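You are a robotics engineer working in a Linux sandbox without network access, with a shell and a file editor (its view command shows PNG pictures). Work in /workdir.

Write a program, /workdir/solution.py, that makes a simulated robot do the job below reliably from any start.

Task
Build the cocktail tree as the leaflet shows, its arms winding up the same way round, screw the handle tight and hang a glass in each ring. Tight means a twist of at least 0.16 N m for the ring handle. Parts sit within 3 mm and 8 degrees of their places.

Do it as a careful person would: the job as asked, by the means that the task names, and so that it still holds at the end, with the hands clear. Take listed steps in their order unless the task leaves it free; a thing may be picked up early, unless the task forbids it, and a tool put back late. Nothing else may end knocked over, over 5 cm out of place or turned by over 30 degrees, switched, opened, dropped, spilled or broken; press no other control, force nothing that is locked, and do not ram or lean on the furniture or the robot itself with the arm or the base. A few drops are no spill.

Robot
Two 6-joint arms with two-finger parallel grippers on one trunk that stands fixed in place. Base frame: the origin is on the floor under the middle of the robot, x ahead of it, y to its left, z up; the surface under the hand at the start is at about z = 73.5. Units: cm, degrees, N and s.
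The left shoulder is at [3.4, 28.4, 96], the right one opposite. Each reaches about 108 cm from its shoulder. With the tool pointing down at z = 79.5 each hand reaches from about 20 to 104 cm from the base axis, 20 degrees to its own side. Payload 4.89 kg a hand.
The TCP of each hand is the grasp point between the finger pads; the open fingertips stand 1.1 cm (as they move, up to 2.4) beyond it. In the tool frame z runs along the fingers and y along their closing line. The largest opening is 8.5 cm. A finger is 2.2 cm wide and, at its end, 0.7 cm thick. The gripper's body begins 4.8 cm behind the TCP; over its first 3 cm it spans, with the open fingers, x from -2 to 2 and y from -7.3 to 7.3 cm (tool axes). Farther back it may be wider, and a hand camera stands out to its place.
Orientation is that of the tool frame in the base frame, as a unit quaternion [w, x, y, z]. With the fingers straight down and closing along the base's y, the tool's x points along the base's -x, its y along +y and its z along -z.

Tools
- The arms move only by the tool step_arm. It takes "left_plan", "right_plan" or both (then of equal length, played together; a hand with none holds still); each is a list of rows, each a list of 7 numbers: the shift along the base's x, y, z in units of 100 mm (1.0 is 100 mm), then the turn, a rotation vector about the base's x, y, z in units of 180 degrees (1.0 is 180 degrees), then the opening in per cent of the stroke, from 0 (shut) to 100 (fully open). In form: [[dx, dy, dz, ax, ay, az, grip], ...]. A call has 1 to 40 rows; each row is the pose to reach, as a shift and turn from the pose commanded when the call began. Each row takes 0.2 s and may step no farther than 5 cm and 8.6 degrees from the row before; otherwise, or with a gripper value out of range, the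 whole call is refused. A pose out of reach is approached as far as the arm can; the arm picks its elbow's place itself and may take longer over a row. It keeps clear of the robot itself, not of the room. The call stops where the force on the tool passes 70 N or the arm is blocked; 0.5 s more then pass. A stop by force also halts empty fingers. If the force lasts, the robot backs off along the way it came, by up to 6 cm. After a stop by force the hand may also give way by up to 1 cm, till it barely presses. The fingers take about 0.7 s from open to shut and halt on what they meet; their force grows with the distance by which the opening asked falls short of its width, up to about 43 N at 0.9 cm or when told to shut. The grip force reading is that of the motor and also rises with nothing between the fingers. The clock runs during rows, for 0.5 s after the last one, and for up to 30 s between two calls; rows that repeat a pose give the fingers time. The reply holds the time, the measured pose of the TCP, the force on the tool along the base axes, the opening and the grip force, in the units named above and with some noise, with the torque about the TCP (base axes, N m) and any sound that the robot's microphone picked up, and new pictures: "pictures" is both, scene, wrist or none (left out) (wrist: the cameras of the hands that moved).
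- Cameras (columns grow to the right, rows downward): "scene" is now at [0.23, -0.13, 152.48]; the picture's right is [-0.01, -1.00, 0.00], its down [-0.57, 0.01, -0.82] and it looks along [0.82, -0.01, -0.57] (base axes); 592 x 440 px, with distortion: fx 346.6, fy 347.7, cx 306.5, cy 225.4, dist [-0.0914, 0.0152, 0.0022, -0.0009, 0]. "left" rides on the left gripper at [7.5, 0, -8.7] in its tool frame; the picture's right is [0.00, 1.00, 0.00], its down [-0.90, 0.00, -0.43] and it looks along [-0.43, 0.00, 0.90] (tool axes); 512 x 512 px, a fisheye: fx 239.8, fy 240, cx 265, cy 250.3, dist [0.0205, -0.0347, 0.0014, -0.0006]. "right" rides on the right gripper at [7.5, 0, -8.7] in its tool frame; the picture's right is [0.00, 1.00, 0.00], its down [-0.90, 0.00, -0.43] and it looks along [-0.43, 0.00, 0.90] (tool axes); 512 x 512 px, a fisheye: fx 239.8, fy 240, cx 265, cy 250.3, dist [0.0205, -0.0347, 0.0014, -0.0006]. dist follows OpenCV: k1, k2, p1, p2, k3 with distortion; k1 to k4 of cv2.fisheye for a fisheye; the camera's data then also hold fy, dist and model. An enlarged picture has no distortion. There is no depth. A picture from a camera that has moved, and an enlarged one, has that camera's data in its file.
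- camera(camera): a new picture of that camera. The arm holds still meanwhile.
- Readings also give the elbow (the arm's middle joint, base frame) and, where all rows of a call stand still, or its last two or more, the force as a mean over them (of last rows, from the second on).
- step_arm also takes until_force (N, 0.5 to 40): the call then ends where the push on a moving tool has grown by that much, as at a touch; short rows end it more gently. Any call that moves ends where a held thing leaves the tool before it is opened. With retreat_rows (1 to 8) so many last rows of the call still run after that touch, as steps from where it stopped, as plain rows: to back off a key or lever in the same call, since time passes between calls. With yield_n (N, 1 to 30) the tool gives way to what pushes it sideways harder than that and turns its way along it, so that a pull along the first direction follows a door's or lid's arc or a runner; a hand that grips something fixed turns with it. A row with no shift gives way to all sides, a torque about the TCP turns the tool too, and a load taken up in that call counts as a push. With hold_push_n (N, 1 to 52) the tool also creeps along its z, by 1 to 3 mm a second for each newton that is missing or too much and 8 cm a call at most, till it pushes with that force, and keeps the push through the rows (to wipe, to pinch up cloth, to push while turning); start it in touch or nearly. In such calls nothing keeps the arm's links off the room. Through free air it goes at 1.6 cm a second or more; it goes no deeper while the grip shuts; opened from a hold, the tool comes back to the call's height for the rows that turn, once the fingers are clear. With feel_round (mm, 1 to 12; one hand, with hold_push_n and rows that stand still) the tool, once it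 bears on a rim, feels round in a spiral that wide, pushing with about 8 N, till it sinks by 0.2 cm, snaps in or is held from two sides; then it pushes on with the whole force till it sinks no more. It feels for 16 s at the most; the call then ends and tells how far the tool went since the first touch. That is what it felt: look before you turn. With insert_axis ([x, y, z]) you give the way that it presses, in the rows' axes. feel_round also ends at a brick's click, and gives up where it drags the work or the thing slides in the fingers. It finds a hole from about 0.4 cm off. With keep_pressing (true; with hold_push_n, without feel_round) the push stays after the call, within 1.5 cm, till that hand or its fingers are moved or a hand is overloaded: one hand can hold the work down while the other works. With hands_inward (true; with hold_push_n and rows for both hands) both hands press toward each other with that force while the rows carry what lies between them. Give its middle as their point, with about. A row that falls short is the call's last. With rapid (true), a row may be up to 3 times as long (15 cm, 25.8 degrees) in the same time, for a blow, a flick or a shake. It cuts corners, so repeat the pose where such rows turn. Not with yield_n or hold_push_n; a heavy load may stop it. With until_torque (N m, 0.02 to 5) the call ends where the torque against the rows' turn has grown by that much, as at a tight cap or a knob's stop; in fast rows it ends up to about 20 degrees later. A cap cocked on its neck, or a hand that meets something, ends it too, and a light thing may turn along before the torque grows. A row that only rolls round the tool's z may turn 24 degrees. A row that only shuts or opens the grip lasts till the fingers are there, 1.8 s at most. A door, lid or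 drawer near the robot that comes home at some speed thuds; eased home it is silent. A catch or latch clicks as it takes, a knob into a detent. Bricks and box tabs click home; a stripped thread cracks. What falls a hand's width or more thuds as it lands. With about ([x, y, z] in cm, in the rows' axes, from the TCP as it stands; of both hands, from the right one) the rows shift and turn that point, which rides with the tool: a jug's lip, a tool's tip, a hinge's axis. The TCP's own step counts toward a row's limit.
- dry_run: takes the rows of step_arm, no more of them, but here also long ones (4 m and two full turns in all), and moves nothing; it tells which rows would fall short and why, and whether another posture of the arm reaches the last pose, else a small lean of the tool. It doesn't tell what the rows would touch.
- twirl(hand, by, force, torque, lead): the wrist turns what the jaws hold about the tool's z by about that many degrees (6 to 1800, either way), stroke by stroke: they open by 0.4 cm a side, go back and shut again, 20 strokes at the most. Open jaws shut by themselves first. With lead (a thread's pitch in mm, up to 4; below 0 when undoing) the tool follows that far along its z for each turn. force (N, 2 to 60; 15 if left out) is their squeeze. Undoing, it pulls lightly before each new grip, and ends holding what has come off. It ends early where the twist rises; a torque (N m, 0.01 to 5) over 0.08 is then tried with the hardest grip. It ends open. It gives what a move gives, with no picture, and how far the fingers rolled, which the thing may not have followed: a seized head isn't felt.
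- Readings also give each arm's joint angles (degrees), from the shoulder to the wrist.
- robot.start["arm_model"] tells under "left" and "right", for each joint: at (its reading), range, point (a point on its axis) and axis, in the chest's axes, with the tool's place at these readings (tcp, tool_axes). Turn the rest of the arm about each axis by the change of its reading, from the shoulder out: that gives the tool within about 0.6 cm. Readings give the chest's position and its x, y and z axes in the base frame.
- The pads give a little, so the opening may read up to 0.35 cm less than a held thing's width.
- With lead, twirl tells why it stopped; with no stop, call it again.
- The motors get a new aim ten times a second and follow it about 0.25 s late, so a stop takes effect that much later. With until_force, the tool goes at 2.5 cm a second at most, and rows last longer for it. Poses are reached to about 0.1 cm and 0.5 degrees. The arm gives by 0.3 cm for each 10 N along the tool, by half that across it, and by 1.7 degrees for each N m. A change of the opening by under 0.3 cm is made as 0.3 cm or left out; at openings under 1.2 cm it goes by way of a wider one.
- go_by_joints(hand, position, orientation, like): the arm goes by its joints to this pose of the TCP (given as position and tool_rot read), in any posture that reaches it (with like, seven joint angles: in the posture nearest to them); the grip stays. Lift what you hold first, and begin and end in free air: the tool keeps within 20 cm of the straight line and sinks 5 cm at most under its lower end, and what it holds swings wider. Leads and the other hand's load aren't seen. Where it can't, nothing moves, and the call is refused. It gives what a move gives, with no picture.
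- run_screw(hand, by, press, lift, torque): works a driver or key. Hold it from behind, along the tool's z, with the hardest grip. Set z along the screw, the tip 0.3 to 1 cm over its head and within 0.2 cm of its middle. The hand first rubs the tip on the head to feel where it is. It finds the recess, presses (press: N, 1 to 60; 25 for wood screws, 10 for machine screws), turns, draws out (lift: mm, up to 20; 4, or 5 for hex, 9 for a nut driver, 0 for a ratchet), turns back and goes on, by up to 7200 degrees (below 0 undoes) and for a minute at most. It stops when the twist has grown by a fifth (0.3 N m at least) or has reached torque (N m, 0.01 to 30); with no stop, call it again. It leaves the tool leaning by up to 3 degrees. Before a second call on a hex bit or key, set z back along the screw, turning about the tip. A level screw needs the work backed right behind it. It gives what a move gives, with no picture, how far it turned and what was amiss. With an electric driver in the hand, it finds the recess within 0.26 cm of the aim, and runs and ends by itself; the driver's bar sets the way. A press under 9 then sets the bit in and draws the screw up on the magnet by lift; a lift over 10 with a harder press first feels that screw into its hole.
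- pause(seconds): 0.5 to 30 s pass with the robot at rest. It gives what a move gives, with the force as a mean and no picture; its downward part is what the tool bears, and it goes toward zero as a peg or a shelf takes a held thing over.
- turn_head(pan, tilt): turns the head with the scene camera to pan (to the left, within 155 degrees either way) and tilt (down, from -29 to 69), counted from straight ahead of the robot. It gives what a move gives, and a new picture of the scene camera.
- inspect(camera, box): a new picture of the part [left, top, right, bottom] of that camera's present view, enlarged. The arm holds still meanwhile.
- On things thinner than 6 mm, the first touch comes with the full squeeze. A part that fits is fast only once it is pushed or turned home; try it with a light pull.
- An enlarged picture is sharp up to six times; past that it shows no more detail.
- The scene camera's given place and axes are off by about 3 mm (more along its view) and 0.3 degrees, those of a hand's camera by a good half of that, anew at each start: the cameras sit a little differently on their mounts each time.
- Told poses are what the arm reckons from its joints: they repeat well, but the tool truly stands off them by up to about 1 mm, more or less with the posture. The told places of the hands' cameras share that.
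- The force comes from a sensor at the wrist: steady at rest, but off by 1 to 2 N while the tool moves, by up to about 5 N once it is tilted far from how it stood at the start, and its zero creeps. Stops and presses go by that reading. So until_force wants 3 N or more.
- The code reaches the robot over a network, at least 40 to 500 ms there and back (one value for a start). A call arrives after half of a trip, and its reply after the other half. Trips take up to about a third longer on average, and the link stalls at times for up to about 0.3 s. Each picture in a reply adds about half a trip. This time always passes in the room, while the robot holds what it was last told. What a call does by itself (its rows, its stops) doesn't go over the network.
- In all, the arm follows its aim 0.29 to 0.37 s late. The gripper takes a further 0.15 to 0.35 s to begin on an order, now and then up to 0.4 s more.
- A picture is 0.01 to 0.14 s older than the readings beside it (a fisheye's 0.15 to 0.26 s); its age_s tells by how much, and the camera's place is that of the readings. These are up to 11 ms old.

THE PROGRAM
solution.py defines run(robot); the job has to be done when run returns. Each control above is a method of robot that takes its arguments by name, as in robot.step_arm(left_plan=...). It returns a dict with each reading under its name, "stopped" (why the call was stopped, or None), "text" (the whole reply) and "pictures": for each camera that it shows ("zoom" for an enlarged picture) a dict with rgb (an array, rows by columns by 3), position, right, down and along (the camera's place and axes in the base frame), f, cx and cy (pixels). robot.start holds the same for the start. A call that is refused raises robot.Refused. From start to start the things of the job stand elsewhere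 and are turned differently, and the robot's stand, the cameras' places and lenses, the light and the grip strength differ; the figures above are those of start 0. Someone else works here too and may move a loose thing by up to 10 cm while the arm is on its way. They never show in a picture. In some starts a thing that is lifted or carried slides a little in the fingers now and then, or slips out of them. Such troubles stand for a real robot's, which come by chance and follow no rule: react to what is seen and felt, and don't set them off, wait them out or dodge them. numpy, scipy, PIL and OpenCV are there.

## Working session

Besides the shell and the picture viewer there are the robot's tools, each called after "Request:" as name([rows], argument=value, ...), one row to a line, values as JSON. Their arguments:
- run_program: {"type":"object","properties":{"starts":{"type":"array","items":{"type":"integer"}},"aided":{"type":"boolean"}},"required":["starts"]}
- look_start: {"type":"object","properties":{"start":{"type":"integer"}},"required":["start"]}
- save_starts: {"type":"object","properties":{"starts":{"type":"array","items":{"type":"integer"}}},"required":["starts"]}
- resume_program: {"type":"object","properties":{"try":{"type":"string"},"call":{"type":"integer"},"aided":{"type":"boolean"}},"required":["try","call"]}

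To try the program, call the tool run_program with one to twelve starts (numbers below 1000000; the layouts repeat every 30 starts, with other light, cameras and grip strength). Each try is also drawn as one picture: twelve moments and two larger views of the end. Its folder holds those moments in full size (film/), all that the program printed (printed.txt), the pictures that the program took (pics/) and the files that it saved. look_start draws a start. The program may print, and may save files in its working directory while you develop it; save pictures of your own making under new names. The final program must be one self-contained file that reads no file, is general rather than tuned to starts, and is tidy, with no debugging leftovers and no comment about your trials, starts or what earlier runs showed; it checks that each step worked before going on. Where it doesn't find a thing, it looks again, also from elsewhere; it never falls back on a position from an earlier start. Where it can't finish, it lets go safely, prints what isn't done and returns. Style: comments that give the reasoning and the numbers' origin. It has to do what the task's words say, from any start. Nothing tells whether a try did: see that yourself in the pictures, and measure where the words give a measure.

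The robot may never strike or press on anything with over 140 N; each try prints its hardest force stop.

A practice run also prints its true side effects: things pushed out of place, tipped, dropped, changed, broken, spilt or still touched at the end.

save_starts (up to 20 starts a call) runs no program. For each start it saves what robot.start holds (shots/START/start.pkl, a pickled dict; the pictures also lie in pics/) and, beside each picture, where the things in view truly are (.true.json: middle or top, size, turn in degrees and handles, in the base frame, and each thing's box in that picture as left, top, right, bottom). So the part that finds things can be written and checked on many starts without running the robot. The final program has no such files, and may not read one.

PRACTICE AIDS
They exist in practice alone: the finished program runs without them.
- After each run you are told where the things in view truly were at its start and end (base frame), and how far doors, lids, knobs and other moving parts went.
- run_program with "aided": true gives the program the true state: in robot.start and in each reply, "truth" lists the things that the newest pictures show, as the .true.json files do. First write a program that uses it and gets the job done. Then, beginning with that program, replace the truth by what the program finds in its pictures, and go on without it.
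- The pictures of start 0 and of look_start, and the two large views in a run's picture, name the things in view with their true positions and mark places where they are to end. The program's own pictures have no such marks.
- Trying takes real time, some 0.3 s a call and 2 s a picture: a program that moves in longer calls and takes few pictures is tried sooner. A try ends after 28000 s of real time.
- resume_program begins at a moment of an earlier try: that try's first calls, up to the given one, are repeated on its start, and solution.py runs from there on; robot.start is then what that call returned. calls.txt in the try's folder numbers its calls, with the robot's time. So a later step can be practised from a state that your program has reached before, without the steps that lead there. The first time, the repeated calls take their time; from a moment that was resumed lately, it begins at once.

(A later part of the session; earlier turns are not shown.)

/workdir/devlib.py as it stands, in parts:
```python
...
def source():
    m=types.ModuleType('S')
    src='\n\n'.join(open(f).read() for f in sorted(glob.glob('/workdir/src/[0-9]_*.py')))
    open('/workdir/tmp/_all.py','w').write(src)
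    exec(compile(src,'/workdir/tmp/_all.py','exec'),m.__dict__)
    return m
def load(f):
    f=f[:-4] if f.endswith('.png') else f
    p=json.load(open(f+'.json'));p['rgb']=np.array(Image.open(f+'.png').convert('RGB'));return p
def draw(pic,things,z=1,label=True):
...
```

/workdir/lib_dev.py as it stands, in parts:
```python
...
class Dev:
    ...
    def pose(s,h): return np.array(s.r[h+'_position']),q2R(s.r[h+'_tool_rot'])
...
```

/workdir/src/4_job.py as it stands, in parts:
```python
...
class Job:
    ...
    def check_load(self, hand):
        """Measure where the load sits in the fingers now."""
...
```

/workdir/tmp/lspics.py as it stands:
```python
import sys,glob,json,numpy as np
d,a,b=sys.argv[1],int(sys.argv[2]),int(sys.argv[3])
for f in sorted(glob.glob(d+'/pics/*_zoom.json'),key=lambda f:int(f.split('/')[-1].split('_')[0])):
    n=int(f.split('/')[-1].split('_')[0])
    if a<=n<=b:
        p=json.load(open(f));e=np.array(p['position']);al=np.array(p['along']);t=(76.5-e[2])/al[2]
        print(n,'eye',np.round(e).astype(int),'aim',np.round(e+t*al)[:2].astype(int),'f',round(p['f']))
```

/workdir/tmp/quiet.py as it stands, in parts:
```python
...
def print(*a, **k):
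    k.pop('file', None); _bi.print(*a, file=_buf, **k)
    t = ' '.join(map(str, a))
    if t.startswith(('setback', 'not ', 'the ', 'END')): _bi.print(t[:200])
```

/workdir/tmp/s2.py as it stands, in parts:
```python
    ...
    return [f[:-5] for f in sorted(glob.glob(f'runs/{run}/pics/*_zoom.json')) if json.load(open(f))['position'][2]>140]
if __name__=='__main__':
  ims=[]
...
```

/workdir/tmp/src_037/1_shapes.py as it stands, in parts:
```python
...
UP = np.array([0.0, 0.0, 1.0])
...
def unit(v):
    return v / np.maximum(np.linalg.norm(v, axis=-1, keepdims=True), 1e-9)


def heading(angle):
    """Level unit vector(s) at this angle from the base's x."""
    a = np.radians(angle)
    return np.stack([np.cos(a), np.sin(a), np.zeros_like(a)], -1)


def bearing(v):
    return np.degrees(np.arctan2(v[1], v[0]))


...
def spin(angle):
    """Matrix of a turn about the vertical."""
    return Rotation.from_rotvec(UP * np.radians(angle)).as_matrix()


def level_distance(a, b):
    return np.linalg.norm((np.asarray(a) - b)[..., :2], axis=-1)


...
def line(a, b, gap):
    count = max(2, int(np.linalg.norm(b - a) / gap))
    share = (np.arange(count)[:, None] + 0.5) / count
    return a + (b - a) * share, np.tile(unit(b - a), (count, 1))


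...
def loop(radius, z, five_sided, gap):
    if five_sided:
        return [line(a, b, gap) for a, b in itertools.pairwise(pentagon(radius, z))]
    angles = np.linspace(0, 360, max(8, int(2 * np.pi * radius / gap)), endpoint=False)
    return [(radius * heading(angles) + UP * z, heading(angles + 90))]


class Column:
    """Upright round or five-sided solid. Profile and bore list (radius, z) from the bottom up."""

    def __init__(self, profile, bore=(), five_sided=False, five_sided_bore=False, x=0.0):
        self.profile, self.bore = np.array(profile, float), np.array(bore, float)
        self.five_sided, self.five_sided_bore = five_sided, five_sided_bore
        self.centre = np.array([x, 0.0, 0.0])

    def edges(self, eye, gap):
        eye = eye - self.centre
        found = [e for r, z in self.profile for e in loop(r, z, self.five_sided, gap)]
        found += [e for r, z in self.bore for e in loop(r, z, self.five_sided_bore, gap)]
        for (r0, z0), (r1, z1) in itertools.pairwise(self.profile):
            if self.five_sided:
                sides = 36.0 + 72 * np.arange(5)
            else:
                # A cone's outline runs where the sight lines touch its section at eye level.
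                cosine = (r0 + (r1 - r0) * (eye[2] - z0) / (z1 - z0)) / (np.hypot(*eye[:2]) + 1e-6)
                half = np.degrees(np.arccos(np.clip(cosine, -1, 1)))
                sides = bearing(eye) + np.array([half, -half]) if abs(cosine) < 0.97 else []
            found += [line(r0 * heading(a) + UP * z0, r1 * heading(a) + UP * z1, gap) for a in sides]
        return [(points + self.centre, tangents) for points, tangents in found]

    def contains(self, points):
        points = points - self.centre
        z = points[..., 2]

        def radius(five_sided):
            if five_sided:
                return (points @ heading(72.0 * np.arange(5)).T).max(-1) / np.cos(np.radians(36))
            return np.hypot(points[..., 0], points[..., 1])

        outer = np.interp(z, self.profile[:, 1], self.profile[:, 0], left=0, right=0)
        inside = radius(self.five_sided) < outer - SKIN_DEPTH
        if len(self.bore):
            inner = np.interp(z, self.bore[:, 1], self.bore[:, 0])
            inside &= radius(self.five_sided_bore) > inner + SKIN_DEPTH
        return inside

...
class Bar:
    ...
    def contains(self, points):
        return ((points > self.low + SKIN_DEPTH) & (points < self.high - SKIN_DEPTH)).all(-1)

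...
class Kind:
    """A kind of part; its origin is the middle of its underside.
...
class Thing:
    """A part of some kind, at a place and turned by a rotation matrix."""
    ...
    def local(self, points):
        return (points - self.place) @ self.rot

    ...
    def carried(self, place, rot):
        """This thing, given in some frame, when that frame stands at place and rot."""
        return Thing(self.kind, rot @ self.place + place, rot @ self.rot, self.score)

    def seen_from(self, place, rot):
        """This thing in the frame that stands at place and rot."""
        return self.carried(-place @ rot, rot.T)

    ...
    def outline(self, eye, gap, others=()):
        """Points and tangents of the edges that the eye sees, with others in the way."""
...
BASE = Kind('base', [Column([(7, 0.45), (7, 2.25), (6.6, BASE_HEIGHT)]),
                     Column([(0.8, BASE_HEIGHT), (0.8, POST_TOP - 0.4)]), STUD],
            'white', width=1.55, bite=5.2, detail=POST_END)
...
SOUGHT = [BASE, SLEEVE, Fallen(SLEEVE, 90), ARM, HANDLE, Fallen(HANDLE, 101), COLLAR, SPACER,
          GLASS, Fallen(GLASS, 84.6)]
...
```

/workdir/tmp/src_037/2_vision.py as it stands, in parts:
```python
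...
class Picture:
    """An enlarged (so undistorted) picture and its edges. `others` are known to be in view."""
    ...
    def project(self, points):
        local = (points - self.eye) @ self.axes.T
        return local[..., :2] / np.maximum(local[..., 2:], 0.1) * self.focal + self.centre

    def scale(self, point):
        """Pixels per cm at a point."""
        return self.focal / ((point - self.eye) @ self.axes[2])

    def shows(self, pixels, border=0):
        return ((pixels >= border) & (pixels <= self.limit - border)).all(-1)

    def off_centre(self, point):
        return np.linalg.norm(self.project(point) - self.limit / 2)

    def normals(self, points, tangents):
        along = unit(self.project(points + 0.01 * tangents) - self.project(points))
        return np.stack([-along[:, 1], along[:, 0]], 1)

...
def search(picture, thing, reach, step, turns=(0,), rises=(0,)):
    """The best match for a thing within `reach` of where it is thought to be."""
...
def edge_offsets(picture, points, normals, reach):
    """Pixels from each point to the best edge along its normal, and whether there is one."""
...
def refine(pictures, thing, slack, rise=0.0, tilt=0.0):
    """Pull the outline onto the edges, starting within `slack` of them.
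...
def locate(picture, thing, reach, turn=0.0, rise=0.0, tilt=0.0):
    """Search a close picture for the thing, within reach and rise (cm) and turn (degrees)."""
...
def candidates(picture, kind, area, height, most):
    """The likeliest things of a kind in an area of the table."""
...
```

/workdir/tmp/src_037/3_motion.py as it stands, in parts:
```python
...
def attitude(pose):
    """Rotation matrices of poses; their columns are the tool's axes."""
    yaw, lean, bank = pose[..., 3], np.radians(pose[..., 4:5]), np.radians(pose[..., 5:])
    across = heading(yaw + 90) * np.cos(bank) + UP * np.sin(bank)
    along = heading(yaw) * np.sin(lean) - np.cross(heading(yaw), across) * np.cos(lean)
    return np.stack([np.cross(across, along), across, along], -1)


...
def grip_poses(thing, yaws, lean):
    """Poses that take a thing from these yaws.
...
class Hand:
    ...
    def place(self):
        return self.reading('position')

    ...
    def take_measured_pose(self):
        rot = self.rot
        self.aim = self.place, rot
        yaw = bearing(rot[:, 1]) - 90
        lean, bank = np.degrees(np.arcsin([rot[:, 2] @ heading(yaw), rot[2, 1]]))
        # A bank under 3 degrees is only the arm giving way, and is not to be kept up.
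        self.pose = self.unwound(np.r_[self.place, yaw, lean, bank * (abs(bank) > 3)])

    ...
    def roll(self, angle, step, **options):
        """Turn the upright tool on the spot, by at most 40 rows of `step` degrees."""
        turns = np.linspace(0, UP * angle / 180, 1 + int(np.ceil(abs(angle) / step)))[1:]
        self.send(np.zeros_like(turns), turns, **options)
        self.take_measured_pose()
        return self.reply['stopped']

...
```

View /workdir/tmp/a.png

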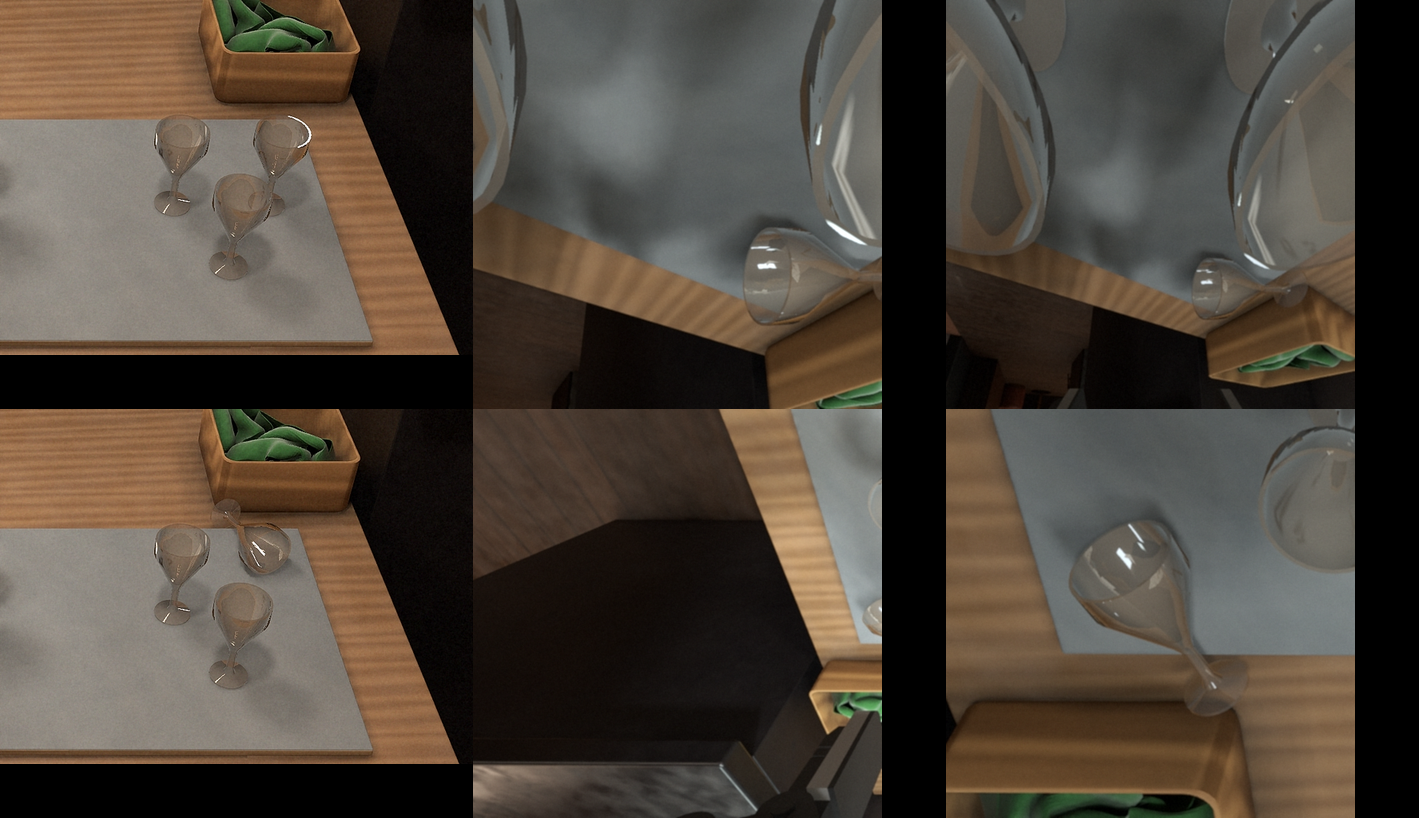

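```bash
cd /workdir && cat > tmp/t63.py <<'EOF'
import sys; sys.path.insert(0,'/workdir')
import devlib, numpy as np, cv2, time
np.set_printoptions(precision=2,suppress=True)
S=devlib.source()
P='runs/037_start63/pics/'
head=S.Picture(devlib.load(P+'410_zoom'))
area=np.array([[60,-42],[104,10.]])
FG=S.SOUGHT[-1]
ups=[t for t in S.candidates(head,S.GLASS,area,74.4,5)]
print([(t.place,round(t.score,2)) for t in ups])
head.others=[t for t in ups if t.score>.55]
c=S.candidates(head,FG,area,74.4,3)
print([(t.place,round(t.yaw),round(t.score,2)) for t in c])
t=max(c,key=lambda t:t.score)
ims=[devlib.draw(head,c)]
for n in (422,441,456,460):
    pic=S.Picture(devlib.load(P+'%d_zoom'%n))
    s=S.locate(pic,t,2.0,6,0.9,4.0)
    print(n,s.place,s.middle,round(s.yaw),round(s.tilt,1),round(s.score,2))
    s2=s
    for k in range(3):
        s2=S.refine([pic],s2,0.3 if k<2 else 0.12,0.3,8)
        print('   ',s2.place,s2.middle,round(s2.yaw),round(s2.tilt,1),round(s2.score,2))
    if n==422: ims+= [devlib.draw(pic,[s]),devlib.draw(pic,[s2])]
h=max(i.shape[0] for i in ims)
cv2.imwrite('tmp/a.png',np.hstack([np.pad(i,((0,h-i.shape[0]),(0,0),(0,0))) for i in ims])[...,::-1])
EOF
python3 tmp/t63.py
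```

```text
[(array([ 80.67, -19.21,  74.4 ]), np.float32(0.58)), (array([ 71.72, -23.67,  74.4 ]), np.float32(0.56)), (array([100.12, -28.4 ,  74.4 ]), np.float32(0.38)), (array([ 96.23, -37.9 ,  74.4 ]), np.float32(0.33)), (array([ 86.74, -28.36,  74.4 ]), np.float32(0.34))]
[(array([ 87.05, -29.82,  74.4 ]), -162, np.float32(0.44)), (array([102.99, -30.26,  74.4 ]), 173, np.float32(0.42)), (array([ 89.2 , -25.22,  74.4 ]), 162, np.float32(0.37))]
422 [ 89.07 -29.83  73.84] [ 92.89 -28.51  76.56] -161 1.1 0.41
    [ 89.   -29.77  73.97] [ 92.96 -28.45  76.5 ] -161 3.9 0.54
    [ 88.81 -29.6   74.28] [ 92.84 -28.33  76.72] -162 5.1 0.62
    [ 88.76 -29.57  74.35] [ 92.79 -28.31  76.79] -162 5.1 0.63
441 [ 88.96 -29.75  73.79] [ 92.69 -28.38  76.62] -159 0.4 0.41
    [ 88.77 -29.19  74.14] [ 92.83 -28.12  76.62] -165 4.5 0.6
    [ 88.82 -29.08  74.37] [ 93.03 -28.07  76.62] -167 7.6 0.63
    [ 88.82 -29.06  74.38] [ 93.04 -28.07  76.62] -167 7.8 0.64
456 [ 89.07 -29.71  74.01] [ 92.84 -28.31  76.76] -159 0.7 0.41
    [ 89.08 -29.78  73.93] [ 93.   -28.42  76.5 ] -161 3.4 0.51
    [ 88.84 -29.61  74.28] [ 92.87 -28.33  76.73] -162 5.1 0.63
    [ 88.76 -29.56  74.4 ] [ 92.79 -28.28  76.84] -162 5.1 0.64
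460 [ 88.58 -29.9   74.5 ] [ 92.37 -28.39  77.16] -158 1.9 0.51
    [ 88.42 -29.66  74.72] [ 92.38 -28.29  77.23] -161 4.1 0.58
    [ 88.35 -29.62  74.81] [ 92.32 -28.26  77.3 ] -161 4.5 0.58
    [ 88.31 -29.6   74.86] [ 92.28 -28.24  77.35] -161 4.4 0.58
```

View /workdir/tmp/a.png

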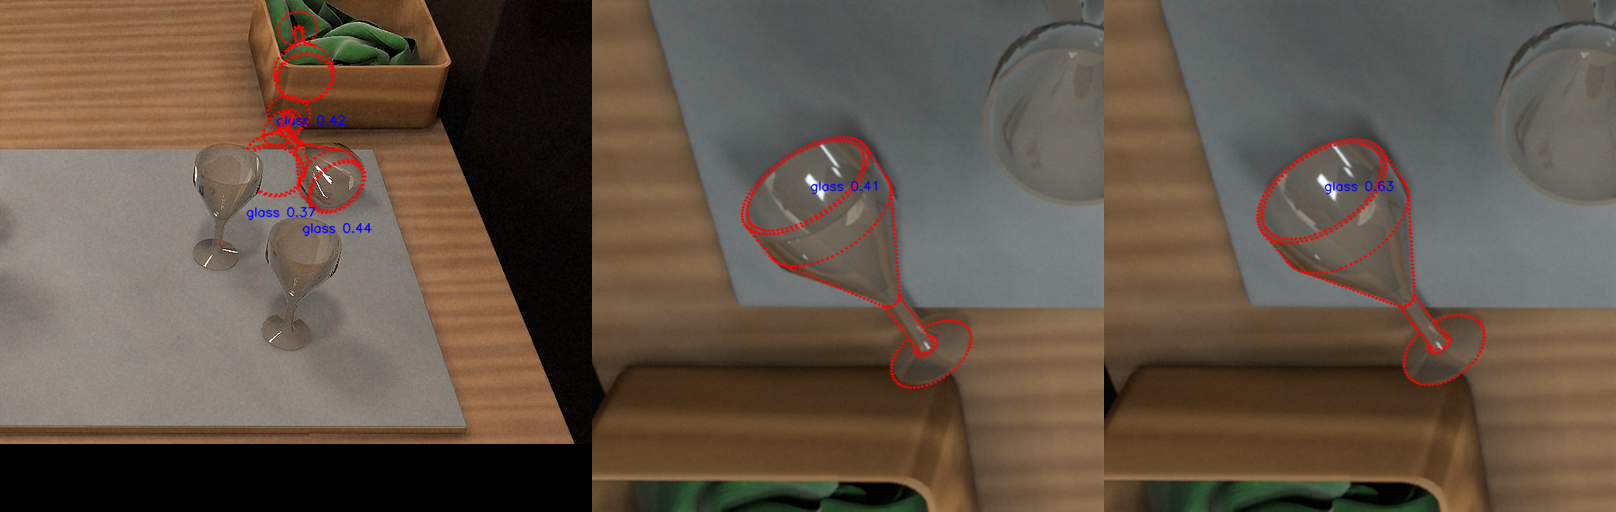

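```bash
cd /workdir && cat > tmp/t67.py <<'EOF'
import sys,glob,json; sys.path.insert(0,'/workdir')
import devlib, numpy as np
np.set_printoptions(precision=2,suppress=True)
S=devlib.source()
marble=S.Kind('m',S.BASE.solids[:2])
for d in sys.argv[1:]:
    out=[]
    for f in sorted(glob.glob(d+'/pics/*_zoom.json')):
        p=json.load(open(f))
        if p['position'][2]<145: continue
        pic=S.Picture(devlib.load(f[:-5]))
        if pic.off_centre(np.array([84,10,77.]))>130: continue
        t=S.refine([pic],S.search(pic,S.Thing(marble,[85,10,74.4]),4,0.25),0.2)
        out.append('%s:(%.1f,%.1f)'%(f.split('/')[-1][:3],*t.place[:2]))
    print(d,' '.join(out))
EOF
python3 tmp/t67.py runs/037_start67 runs/037_start71
```

```text
runs/037_start67 007:(88.0,8.8) 067:(84.7,10.5) 088:(84.7,10.5) 109:(84.7,10.6) 130:(84.7,10.6) 151:(84.7,10.6) 170:(84.7,10.6) 190:(84.7,10.6) 207:(84.7,10.6) 226:(84.7,10.6) 245:(84.7,10.6) 259:(84.7,10.6) 261:(84.7,10.6) 264:(84.7,10.6) 282:(84.7,10.6) 300:(84.7,10.6) 389:(84.4,10.4) 407:(84.5,10.6) 425:(84.5,10.4) 483:(84.9,10.3) 485:(84.4,9.8) 489:(84.4,9.8) 506:(84.4,9.8) 524:(84.4,9.8)
runs/037_start71 007:(87.4,9.5) 064:(83.6,11.2) 085:(83.6,11.2) 106:(83.6,11.2) 127:(83.6,11.2) 147:(83.6,11.2) 166:(83.6,11.2) 174:(83.6,11.2) 176:(83.6,11.2) 179:(83.6,11.2) 193:(83.6,11.2) 195:(83.6,11.2) 199:(83.6,11.2) 218:(83.6,11.2) 238:(83.6,11.2) 256:(83.6,11.2) 273:(83.6,11.3) 291:(83.6,11.3) 309:(83.6,11.3) 397:(84.5,11.4) 408:(84.5,11.4) 411:(84.0,10.9) 414:(84.0,10.8) 432:(84.0,10.9) 450:(84.5,11.4) 468:(84.2,10.7) 485:(83.9,10.8)
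```

```bash
cd /workdir && for s in 64 67 71; do echo == $s; python3 - <<EOF
L=[l.split() for l in open('runs/037_start$s/calls.txt') if l.strip()]
# longest run of step_arm calls
best=(0,0);i=0
while i<len(L):
    j=i
    while j<len(L) and L[j][3]=='step_arm': j+=1
    if j-i>best[1]-best[0]: best=(i,j)
    i=j+1
a,b=best
print(L[a][0],L[b-1][0],b-a,' '.join('%.1f'%(float(L[k][1])-float(L[k-1][1])) for k in range(a,b)))
EOF
done; ls runs/037_start71/film
```

```text
== 64
252 320 69 1.8 1.6 1.1 6.2 6.3 1.0 1.1 2.0 2.1 6.5 1.9 1.1 5.4 1.5 1.9 6.8 1.3 5.4 1.4 2.0 6.9 2.8 5.4 1.5 1.9 6.8 1.9 5.5 1.4 2.0 6.8 2.3 5.5 1.4 2.1 6.8 2.4 5.4 1.5 2.2 6.9 1.9 5.4 1.5 1.9 6.9 1.9 5.5 1.4 2.1 6.8 2.0 5.4 1.4 2.0 6.8 2.8 5.4 1.4 2.0 2.3 2.0 1.0 1.9 3.8 1.9 1.0 4.9 7.4
== 67
270 339 70 1.9 1.3 1.3 1.0 6.3 6.2 1.0 1.0 1.8 1.9 6.4 1.9 1.0 5.4 1.4 1.9 6.7 2.7 5.4 1.4 2.0 6.8 2.2 5.4 1.4 1.8 6.8 2.3 5.4 1.4 1.8 6.8 2.3 5.4 1.3 2.0 6.9 2.2 5.4 1.4 1.8 6.8 1.8 5.4 1.4 1.9 6.9 1.8 5.4 1.4 1.8 7.0 1.8 5.4 1.4 1.8 7.7 2.7 5.4 1.4 1.2 4.1 1.8 1.0 1.2 5.0 1.8 1.0 4.8 6.5
== 71
279 347 69 2.0 1.6 1.1 6.3 6.4 1.1 1.1 2.0 2.0 6.6 2.0 1.1 5.6 1.5 2.0 7.0 2.5 5.6 1.5 1.9 7.0 2.4 5.5 1.5 2.8 7.0 3.3 5.5 1.5 2.2 6.9 2.6 5.5 1.6 1.9 6.9 2.4 5.5 1.5 2.0 6.9 2.5 5.5 1.6 1.9 7.0 2.4 5.5 1.5 2.0 6.9 2.6 5.5 1.5 1.9 7.0 2.5 5.5 1.5 2.0 4.2 2.0 1.1 1.9 7.2 2.0 1.1 4.8 7.5
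00_0s.png
01_50s.png
02_78s.png
03_124s.png
04_196s.png
05_257s.png
06_365s.png
07_458s.png
08_636s.png
09_884s.png
10_986s.png
11_1128s.png
```

```bash
cd /workdir && python3 tmp/lspics.py runs/037_start67 428 500 | grep -v "151\]"; P=runs/037_start67/pics; sed -n '376,432p' runs/037_start67/calls.txt | awk '{printf "%s:%s:%s ", $1,$2,substr($4,1,1)}'
```

```text
428 eye [ 75 -18  90] aim [ 94 -51] f 428
433 eye [ 85  -6 103] aim [116  64] f 408
434 eye [ 85  -6 103] aim [116  64] f 908
440 eye [ 85  -6 104] aim [117  64] f 404
441 eye [ 85  -6 104] aim [117  64] f 900
447 eye [ 85  -6 104] aim [118  66] f 439
448 eye [ 85  -6 104] aim [118  66] f 952
454 eye [ 85  -6 104] aim [117  65] f 430
455 eye [ 85  -6 104] aim [117  65] f 941
462 eye [ 85  -6 104] aim [117  66] f 414
463 eye [ 85  -6 104] aim [117  66] f 919
470 eye [ 85  -6 104] aim [116  65] f 427
471 eye [ 85  -6 104] aim [116  65] f 939
492 eye [ 73 -22  93] aim [ 90 -38] f 518
497 eye [ 85  -5 106] aim [103  35] f 447
498 eye [ 85  -5 106] aim [103  35] f 1109
376:901.3:i 377:901.5:i 378:907.6:s 379:907.7:i 380:911.0:s 381:912.8:s 382:914.8:s 383:920.7:s 384:920.9:i 385:921.3:i 386:922.5:s 387:924.1:s 388:925.3:s 389:926.3:s 390:927.9:s 391:928.1:i 392:928.5:i 393:929.9:s 394:931.7:s 395:932.9:s 396:933.9:s 397:935.5:s 398:935.7:i 399:936.1:i 400:937.2:s 401:939.1:s 402:940.3:s 403:941.4:s 404:943.0:s 405:943.1:i 406:943.6:i 407:944.8:s 408:948.8:s 409:950.0:s 410:951.4:s 411:953.0:s 412:953.2:i 413:953.6:i 414:954.8:s 415:959.0:s 416:960.2:s 417:961.4:s 418:963.0:s 419:964.6:s 420:964.8:i 421:965.2:i 422:966.4:s 423:970.6:s 424:971.8:s 425:973.0:s 426:974.6:s 427:975.8:s 428:981.7:s 429:984.6:s 430:986.4:s 431:987.9:s 432:992.1:s 
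```

```bash
cd /workdir && cat > tmp/t67b.py <<'EOF'
import sys,glob,json; sys.path.insert(0,'/workdir')
import devlib, numpy as np, cv2
np.set_printoptions(precision=2,suppress=True)
S=devlib.source()
P='runs/037_start67/pics/'
ims=[]
for g,r in ((433,434),(440,441),(454,455),(470,471),(497,498)):
    pic=S.Picture(devlib.load(P+'%d_zoom'%r))
    ring=S.locate(pic,S.Thing(S.RING,[90.1,4.6,90.55]),1.2,6,0.2)
    print(r,'ring',ring.place,round(ring.score,2))
    if g in(433,454,497): ims+=[S.Picture(devlib.load(P+'%d_zoom'%g)).rgb, devlib.draw(pic,[ring])]
cv2.imwrite('tmp/a.png',cv2.resize(np.vstack([np.hstack(ims[0::2]),np.hstack(ims[1::2])]),None,fx=.8,fy=.8)[...,::-1])
EOF
python3 tmp/t67b.py
```

```text
434 ring [90.24  5.36 90.32] 0.69
441 ring [90.24  5.36 90.32] 0.72
455 ring [90.24  5.34 90.33] 0.73
471 ring [90.14  4.88 90.35] 0.73
498 ring [90.08  4.4  90.32] 0.76
```

View /workdir/tmp/a.png

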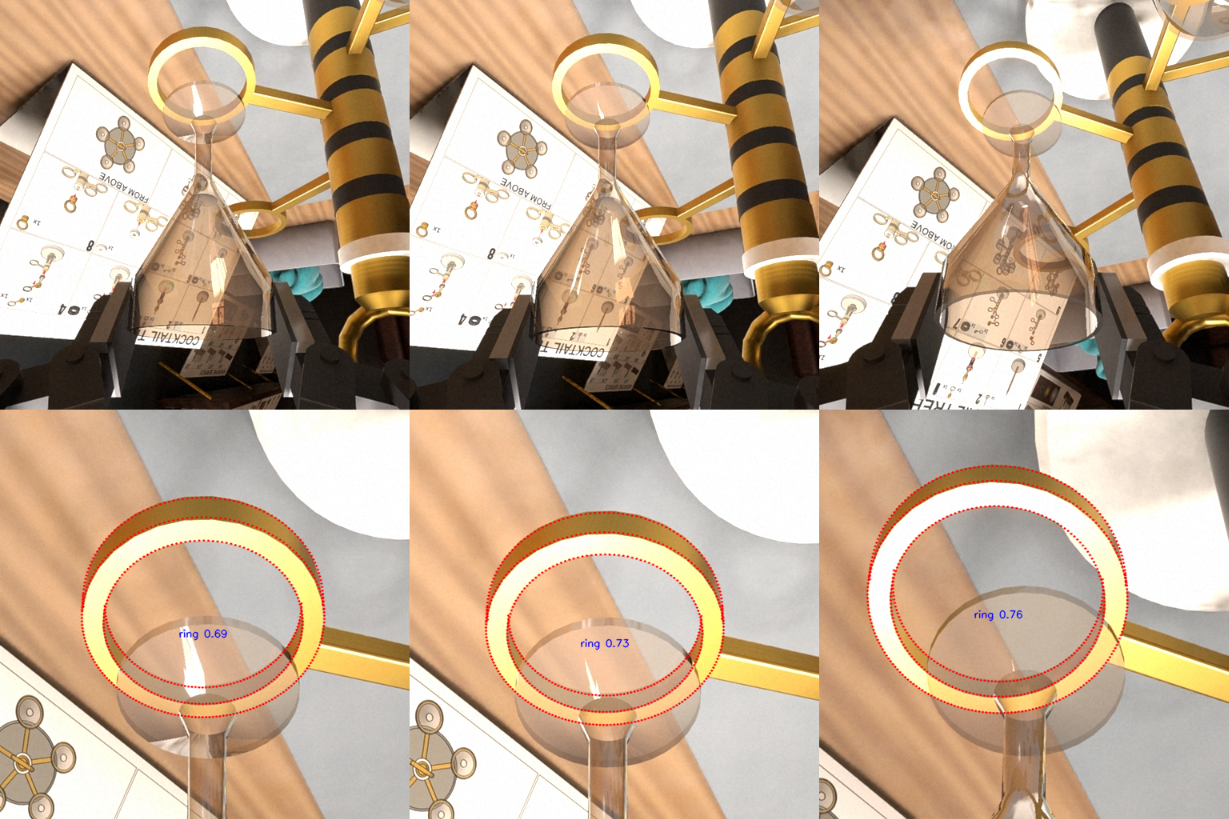

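```bash
cd /workdir && cat > tmp/t67c.py <<'EOF'
import sys,glob,json,pickle; sys.path.insert(0,'/workdir')
import devlib, numpy as np, cv2
from scipy.spatial.transform import Rotation
np.set_printoptions(precision=2,suppress=True)
S=devlib.source()
class R: start=pickle.load(open('shots/0/start.pkl','rb'))
J=S.Job(R); H=J.hands[1]
P='runs/037_start67/pics/'
def setup(n):
    shot=devlib.load(P+'%d_zoom'%n)
    rot=np.array([shot[a] for a in('right','down','along')]).T@H.camera_axes
    place=np.array(shot['position'])-rot@H.camera_place
    H.reply={'right_position':place,'right_tool_rot':np.roll(Rotation.from_matrix(rot).as_quat(),1),'right_width':5.3}
    H.take_measured_pose()
    H.look=lambda point,radius,others=():S.Picture(shot,np.zeros(3),others)
    return shot
ims=[]
for n in (433,440,447,454,462,470,497):
    shot=setup(n)
    if n in (433,497):
        g=S.Thing(S.GLASS,[0,0,0]); pose=S.grip_poses(g,0,round(H.pose[4]/15)*15)
        H.load=g.seen_from(pose[:3],S.attitude(pose))
    e=H.held; J.check_load(H); h=H.held
    print(n,H.pose,'exp',e.place,'held',h.place,'tilt %.1f'%h.tilt,'load',H.load.place)
    if n in(433,454,470): ims.append(devlib.draw(S.Picture(shot,np.zeros(3),[H]),[h]))
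cv2.imwrite('tmp/a.png',np.hstack(ims)[...,::-1])
EOF
python3 tmp/t67c.py
```

```text
433 [ 90.15   4.89 102.55  65.93  44.89   0.  ] exp [90.37  5.48 92.45] held [90.31  5.69 92.19] tilt 0.2 load [6.75 0.15 7.89]
440 [ 90.12   4.69 102.7   65.92  45.07  -0.  ] exp [90.36  5.48 92.35] held [90.71  6.06 91.79] tilt 0.3 load [6.67 0.07 8.76]
447 [ 89.77   4.01 103.23  65.92  45.41  -0.  ] exp [90.38  5.44 92.33] held [90.32  5.28 92.35] tilt 0.5 load [6.78 0.06 8.62]
454 [ 89.8    4.18 103.12  65.96  45.18   0.  ] exp [90.24  5.45 92.24] held [90.19  5.39 92.28] tilt 0.3 load [6.8  0.08 8.54]
462 [ 89.94   4.39 102.85  66.02  45.36  -0.  ] exp [90.43  5.6  92.01] held [90.54  5.77 91.42] tilt 0.4 load [7.08 0.05 9.1 ]
470 [ 89.72   4.08 103.3   66.05  44.86   0.  ] exp [90.15  5.43 91.86] held [90.07  5.08 92.19] tilt 0.5 load [ 7.09 -0.02  8.62]
497 [ 89.9    4.74 102.68  66.    30.47   0.  ] exp [89.98  5.   92.5 ] held [89.83  5.14 92.18] tilt 0.5 load [5.03 0.19 9.22]
```

View /workdir/tmp/a.png

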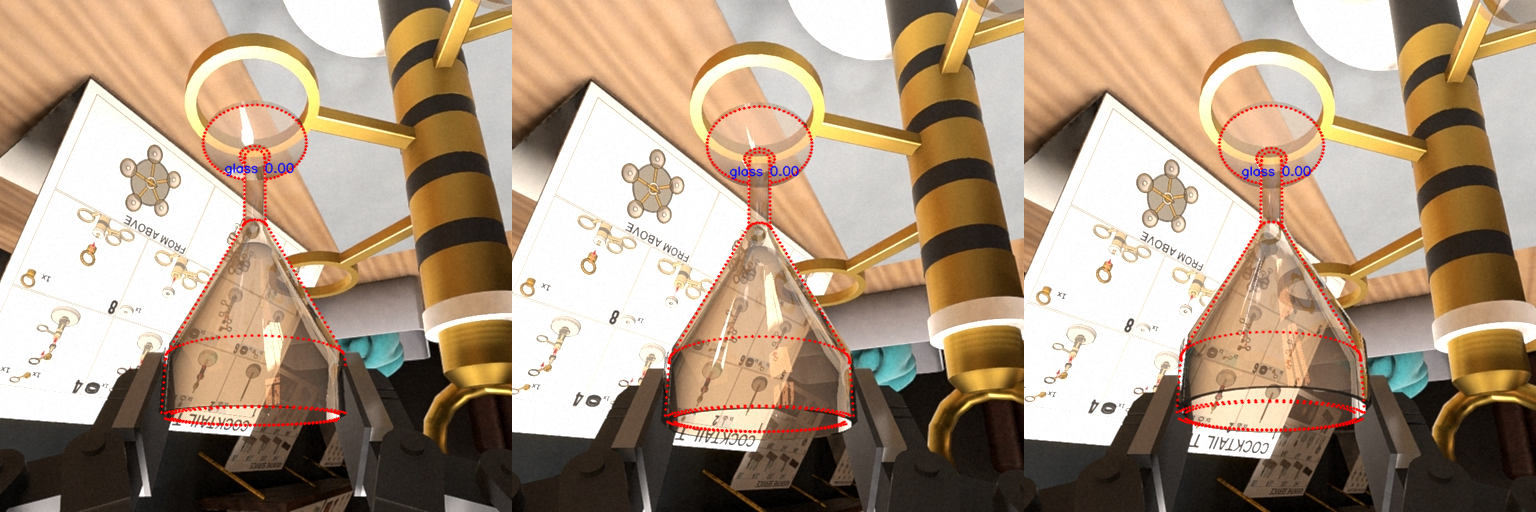

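```bash
cd /workdir && cat > tmp/g1.py <<'EOF'
import sys,glob,json,pickle; sys.path.insert(0,'/workdir')
import devlib, numpy as np, cv2
from scipy.ndimage import map_coordinates
np.set_printoptions(precision=2,suppress=True)
S=devlib.source()
def rectify(pic,t):
    # picture resampled on the plane through the glass's axis, square to the sight line
    ax=t.rot[:,2]; side=S.unit(np.cross(ax,t.middle-pic.eye))
    r,z=np.meshgrid(np.arange(-3.4,3.4,1/60),np.arange(11,-1,-1/60))
    uv=pic.project(t.place+r[...,None]*side+z[...,None]*ax)
    im=np.stack([map_coordinates(pic.rgb[...,c].astype(float),[uv[...,1],uv[...,0]],order=3) for c in range(3)],-1)
    im=np.clip(im,0,255).astype(np.uint8).copy()
    for zz in range(0,11):
        y=int((11-zz)*60); cv2.line(im,(0,y),(12,y),(255,0,0),1); cv2.putText(im,str(zz),(14,y+4),0,.4,(255,0,0))
    for rr in (-2.7,-1.92,1.92,2.7): x=int((rr+3.4)*60); im[::6,x]=(0,0,255)
    print('elev',np.degrees(np.arcsin(S.unit(pic.eye-t.middle)@ax)))
    return im
ims=[]
FG=S.SOUGHT[-1]
pic=S.Picture(devlib.load('runs/037_start63/pics/422_zoom'))
t=S.Thing(FG,[88.76,-29.57,74.35],S.spin(-162))
for k in range(4): t=S.refine([pic],t,0.3 if k<2 else .12,.3,8)
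g=FG.inside.carried(t.place,t.rot); ims.append(rectify(pic,g))
for f,p in (('runs/037_start67/pics/428_zoom',[81.3,-28.5,74.4]),('runs/037_start67/pics/492_zoom',[81.3,-28.5,74.4]),('runs/037_start63/pics/370_zoom',[90.8,-28,74.4])):
    pic=S.Picture(devlib.load(f)); g=S.locate(pic,S.Thing(S.GLASS,p),1.2,rise=.3); print(g.place,g.score); ims.append(rectify(pic,g))
cv2.imwrite('tmp/a.png',np.hstack(ims)[...,::-1])
EOF
python3 tmp/g1.py
```

```text
elev 36.544722622553415
[ 81.1  -28.67  74.05] 0.662125340599455
elev 42.185208769139415
[ 80.75 -28.66  74.06] 0.80306905370844
elev 51.83408325839647
[ 90.95 -28.21  74.4 ] 0.7947214076246334
elev 59.46469683303659
```

View /workdir/tmp/a.png

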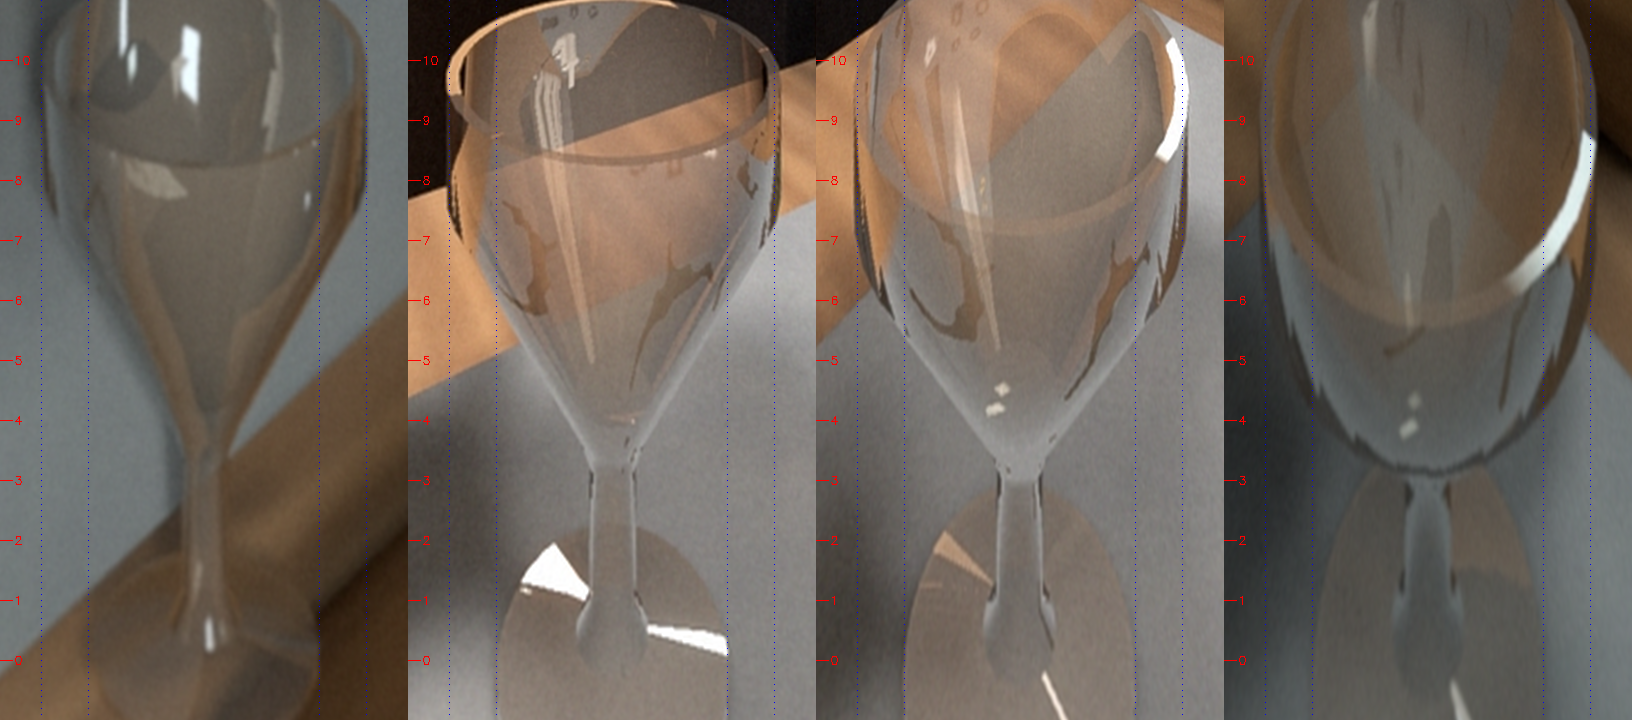

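```bash
cd /workdir && python3 - <<'EOF'
import json,glob
f=glob.glob('shots/0/**/*scene*.true.json',recursive=True)[0]
d=json.load(open(f))
d=d if isinstance(d,list) else d.get('things',d)
print([x for x in d if 'glass' in str(x.get('name'))][0])
EOF
cat > tmp/gdata.py <<'EOF'
# collect glass close-ups: (file, kind 'stand'/'held'/'hung', place)
import sys,glob,json,pickle; sys.path.insert(0,'/workdir')
import devlib, numpy as np
from scipy.spatial.transform import Rotation
S=devlib.source()
class R: start=pickle.load(open('shots/0/start.pkl','rb'))
J=S.Job(R)
SP=np.array([[90.8,-18,74.4],[90.8,-28,74.4],[81.3,-18.5,74.4],[81.3,-28.5,74.4],[72.3,-23,74.4]])
out=[]
for d in sorted(glob.glob('runs/03[67]_start*')):
    fs=sorted(glob.glob(d+'/pics/*_zoom.json'),key=lambda f:int(f.split('/')[-1].split('_')[0]))
    lens={s:json.load(open(d+'/pics/000_%s.json'%s)) for s in('left','right')}
    for f in fs:
        p=json.load(open(f)); e=np.array(p['position'])
        if e[2]>116 or int(f.split('/')[-1].split('_')[0])<330: continue
        H=J.hands[1]
        A=np.array([p[a] for a in('right','down','along')])
        rot=A.T@H.camera_axes; place=e-rot@H.camera_place
        yaw=S.bearing(rot[:,1])-90; lean=np.degrees(np.arcsin(rot[:,2]@S.heading(yaw)))
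        if lean<-3 or abs(lean-round(lean/15)*15)>4: continue
        g=S.Thing(S.GLASS,[0,0,0]); pose=S.grip_poses(g,0,round(lean/15)*15)
        held=g.seen_from(pose[:3],S.attitude(pose)).carried(place,rot)
        dist=np.linalg.norm(SP-(held.place-[0,0,4.6]),axis=1)
        if dist.min()<1.5 and 380<p['f']<700: out.append((f[:-5],'stand',SP[dist.argmin()],np.eye(3),place,rot))
        elif 85<held.place[2]<100 and 6.5<S.level_distance(held.place,[83.5,10.7,0])<10.5 and p['f']<620:
            u=(A@(held.middle-e)); u=u[:2]/u[2]*p['f']+[p['cx'],p['cy']]
            if np.linalg.norm(u-256)<60: out.append((f[:-5],'held',held.place,held.rot,place,rot))
pickle.dump(out,open('tmp/gdata.pkl','wb'))
from collections import Counter
print(Counter(o[1] for o in out))
EOF
python3 tmp/gdata.py
```

```text
{'name': 'cordial glass', 'centre': [90.8, -18.0, 79.4], 'size': [5.4, 5.1, 10.0], 'yaw': -90.0, 'tilt': 0, 'foot_top_z': [74.4, 84.4], 'box': [349, 234, 367, 265]}
Counter({'held': 85, 'stand': 83})
```

```bash
cd /workdir && python3 - <<'EOF'
p='src/1_shapes.py'
s=open(p).read()
a=s.index("class Column:"); b=s.index("    def contains(self, points):\n        points = points - self.centre")
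new='''class Column:
    """Upright round or five-sided solid. Profile and bore list (radius, z) from the bottom up."""

    def __init__(self, profile, bore=(), five_sided=False, five_sided_bore=False, smooth=False, x=0.0):
        self.profile, self.bore = np.array(profile, float), np.array(bore, float)
        self.five_sided, self.five_sided_bore, self.smooth = five_sided, five_sided_bore, smooth
        self.centre = np.array([x, 0.0, 0.0])

    def edges(self, eye, gap):
        eye = eye - self.centre
        found, cosines = [e for r, z in self.bore for e in loop(r, z, self.five_sided_bore, gap)], []
        for (r0, z0), (r1, z1) in itertools.pairwise(self.profile):
            # A cone's outline runs where the sight lines touch its section at eye level.
            cosines.append((r0 + (r1 - r0) * (eye[2] - z0) / (z1 - z0)) / (np.hypot(*eye[:2]) + 1e-6))
            half = np.degrees(np.arccos(np.clip(cosines[-1], -1, 1)))
            sides = bearing(eye) + np.array([half, -half]) if abs(cosines[-1]) < 0.97 else []
            found += [line(r0 * heading(a) + UP * z0, r1 * heading(a) + UP * z1, gap)
                      for a in (36.0 + 72 * np.arange(5) if self.five_sided else sides)]
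        for k, (r, z) in enumerate(self.profile):
            for points, tangents in loop(r, z, self.five_sided, gap):
                if self.smooth and 0 < k < len(cosines):
                    # A smooth bend shows only where one side of it faces the eye and the other does not.
                    cosine = points @ heading(bearing(eye)) / r
                    shown = (cosine > cosines[k - 1]) != (cosine > cosines[k])
                    points, tangents = points[shown], tangents[shown]
                found.append((points, tangents))
        return [(points + self.centre, tangents) for points, tangents in found]

'''
s=s[:a]+new+s[b:]
open(p,'w').write(s)
EOF
cat > tmp/gfit.py <<'EOF'
import sys,glob,json,pickle; sys.path.insert(0,'/workdir')
import devlib, numpy as np, cv2
from scipy.spatial.transform import Rotation
from multiprocessing import Pool
np.set_printoptions(precision=2,suppress=True,linewidth=200)
S=devlib.source()
class R: start=pickle.load(open('shots/0/start.pkl','rb'))
J=S.Job(R); H=J.hands[1]
D=pickle.load(open('tmp/gdata.pkl','rb'))
def pic_of(d):
    f,what,p,rot,place,trot=d
    H.reply={'right_position':place,'right_tool_rot':np.roll(Rotation.from_matrix(trot).as_quat(),1),'right_width':5.3 if what=='held' else 7.6}
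    return S.Picture(devlib.load(f),np.zeros(3),[H])
def kind_of(m): return S.GLASS if m is None else S.Kind('glass',[S.Column(m[0],m[1],smooth=True)],width=5.4,bite=2.1)
def one(a):
    d,m=a; K=kind_of(m); pic=pic_of(d)
    t=S.locate(pic,S.Thing(K,d[2],d[3]),0.9,6,0.6,3 if d[1]=='held' else 0)
    t=S.refine([pic],t,0.12,0.6,3 if d[1]=='held' else 0)
    sc=pic.scale(t.middle); pts,tan=t.outline(pic.eye,0.12,pic.others); ok=pic.shows(pic.project(pts),4); pts,tan=pts[ok],tan[ok]
    n=pic.normals(pts,tan); off,found=S.edge_offsets(pic,pts,n,0.12*sc)
    loc=t.local(pts); rad=S.unit(loc*[1,1,0])@t.rot.T
    dr=((pic.project(pts+0.01*rad)-pic.project(pts))*n).sum(1)/0.01
    dz=((pic.project(pts+0.01*t.rot[:,2])-pic.project(pts))*n).sum(1)/0.01
    return t.score,t.place-d[2],t.tilt,np.c_[loc[:,2],np.hypot(loc[:,0],loc[:,1]),off,dr,dz,found,np.full(len(pts),sc)]
def report(m,bins=True,step=2):
    sub=D[::step]
    with Pool(2) as P: r=P.map(one,[(d,m) for d in sub])
    for w in('stand','held'):
        k=[i for i,d in enumerate(sub) if d[1]==w]; sc=np.array([r[i][0] for i in k]); e=np.array([r[i][1] for i in k])
        print(w,'score min/10%/med',np.percentile(sc,[0,10,50]),'shift med',np.median(e,0),'mad',np.median(abs(e-np.median(e,0)),0),'tilt med',np.median([r[i][2] for i in k]).round(1))
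    if not bins: return
    A=np.vstack([x[3] for x in r])
    for lo,hi,rl,rh in [(-.1,.05,0,9),(.05,.3,1.5,9),(.3,1,0,9),(1,2,0,9),(2,3,0,9),(3,3.5,0,9),(3.5,4.5,.2,9),(4.5,5.5,0,9),(5.5,6.5,0,9),(6.5,7.2,0,9),(7.2,7.7,0,9),(7.7,8.2,0,9),(8.2,8.7,0,9),(8.7,9.3,0,9),(9.3,9.95,0,9),(9.95,11,2.58,9),(9.95,11,0,2.58)]:
        B=A[(A[:,0]>=lo)&(A[:,0]<hi)&(A[:,1]>rl)&(A[:,1]<rh)]
        F=B[B[:,5]>0]
        if len(F)<20: continue
        G=F[abs(F[:,3])>0.6*F[:,6]]
        x=np.linalg.lstsq(F[:,3:5],F[:,2])[0]
        print('z %.1f-%.1f n%d found %.2f dr med %.3f  ls(dr,dz) %.3f %.3f'%(lo,hi,len(B),B[:,5].mean(),np.median(G[:,2]/G[:,3]) if len(G) else np.nan,*x))
if __name__=='__main__':
    report(None,False)
    report(([(1.92,0),(1.92,0.2),(0.58,0.5),(0.36,1.0),(0.36,3.2),(2.5,7.7),(2.72,8.6),(2.7,10)],[(0,3.8),(2.5,10)]))
EOF
time python3 tmp/gfit.py
```

```text
stand score min/10%/med [0.11 0.73 0.81] shift med [ 0.02 -0.07 -0.1 ] mad [0.2  0.11 0.16] tilt med 0.0
held score min/10%/med [0.47 0.58 0.74] shift med [ 0.04  0.09 -0.07] mad [0.09 0.11 0.15] tilt med 0.8
stand score min/10%/med [0.11 0.65 0.78] shift med [-0.02 -0.08 -0.15] mad [0.19 0.13 0.18] tilt med 0.0
held score min/10%/med [0.49 0.56 0.68] shift med [ 0.09  0.06 -0.15] mad [0.11 0.13 0.16] tilt med 0.7
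z -0.1-0.1 n4648 found 0.97 dr med 0.001  ls(dr,dz) 0.008 0.021
z 0.1-0.3 n4076 found 0.93 dr med -0.026  ls(dr,dz) 0.003 -0.085
z 0.3-1.0 n578 found 0.93 dr med 0.003  ls(dr,dz) -0.010 0.018
z 1.0-2.0 n1402 found 0.96 dr med -0.001  ls(dr,dz) -0.005 0.068
z 2.0-3.0 n1262 found 0.99 dr med 0.002  ls(dr,dz) -0.006 -0.000
z 3.0-3.5 n747 found 0.95 dr med -0.032  ls(dr,dz) 0.007 0.116
z 3.5-4.5 n1152 found 0.93 dr med -0.089  ls(dr,dz) -70.034 -147.087
z 4.5-5.5 n1152 found 0.90 dr med -0.075  ls(dr,dz) -69.446 -145.877
z 5.5-6.5 n1170 found 0.94 dr med -0.059  ls(dr,dz) -34.585 -72.603
z 6.5-7.2 n780 found 0.91 dr med -0.046  ls(dr,dz) -42.398 -89.055
z 7.2-7.7 n1224 found 0.96 dr med -0.024  ls(dr,dz) 0.075 0.233
z 7.7-8.2 n1162 found 0.97 dr med 0.006  ls(dr,dz) 0.080 0.252
z 8.2-8.7 n1502 found 0.98 dr med 0.001  ls(dr,dz) -0.019 -0.155
z 8.7-9.3 n713 found 0.98 dr med -0.005  ls(dr,dz) 1.782 -125.188
z 9.3-9.9 n850 found 0.98 dr med 0.003  ls(dr,dz) 14.449 -1011.193
z 9.9-11.0 n11231 found 0.95 dr med -0.003  ls(dr,dz) -0.001 -0.002
z 9.9-11.0 n10661 found 0.90 dr med 0.009  ls(dr,dz) 0.011 0.004
real	0m14.499s
user	0m25.572s
sys	0m1.765s
```

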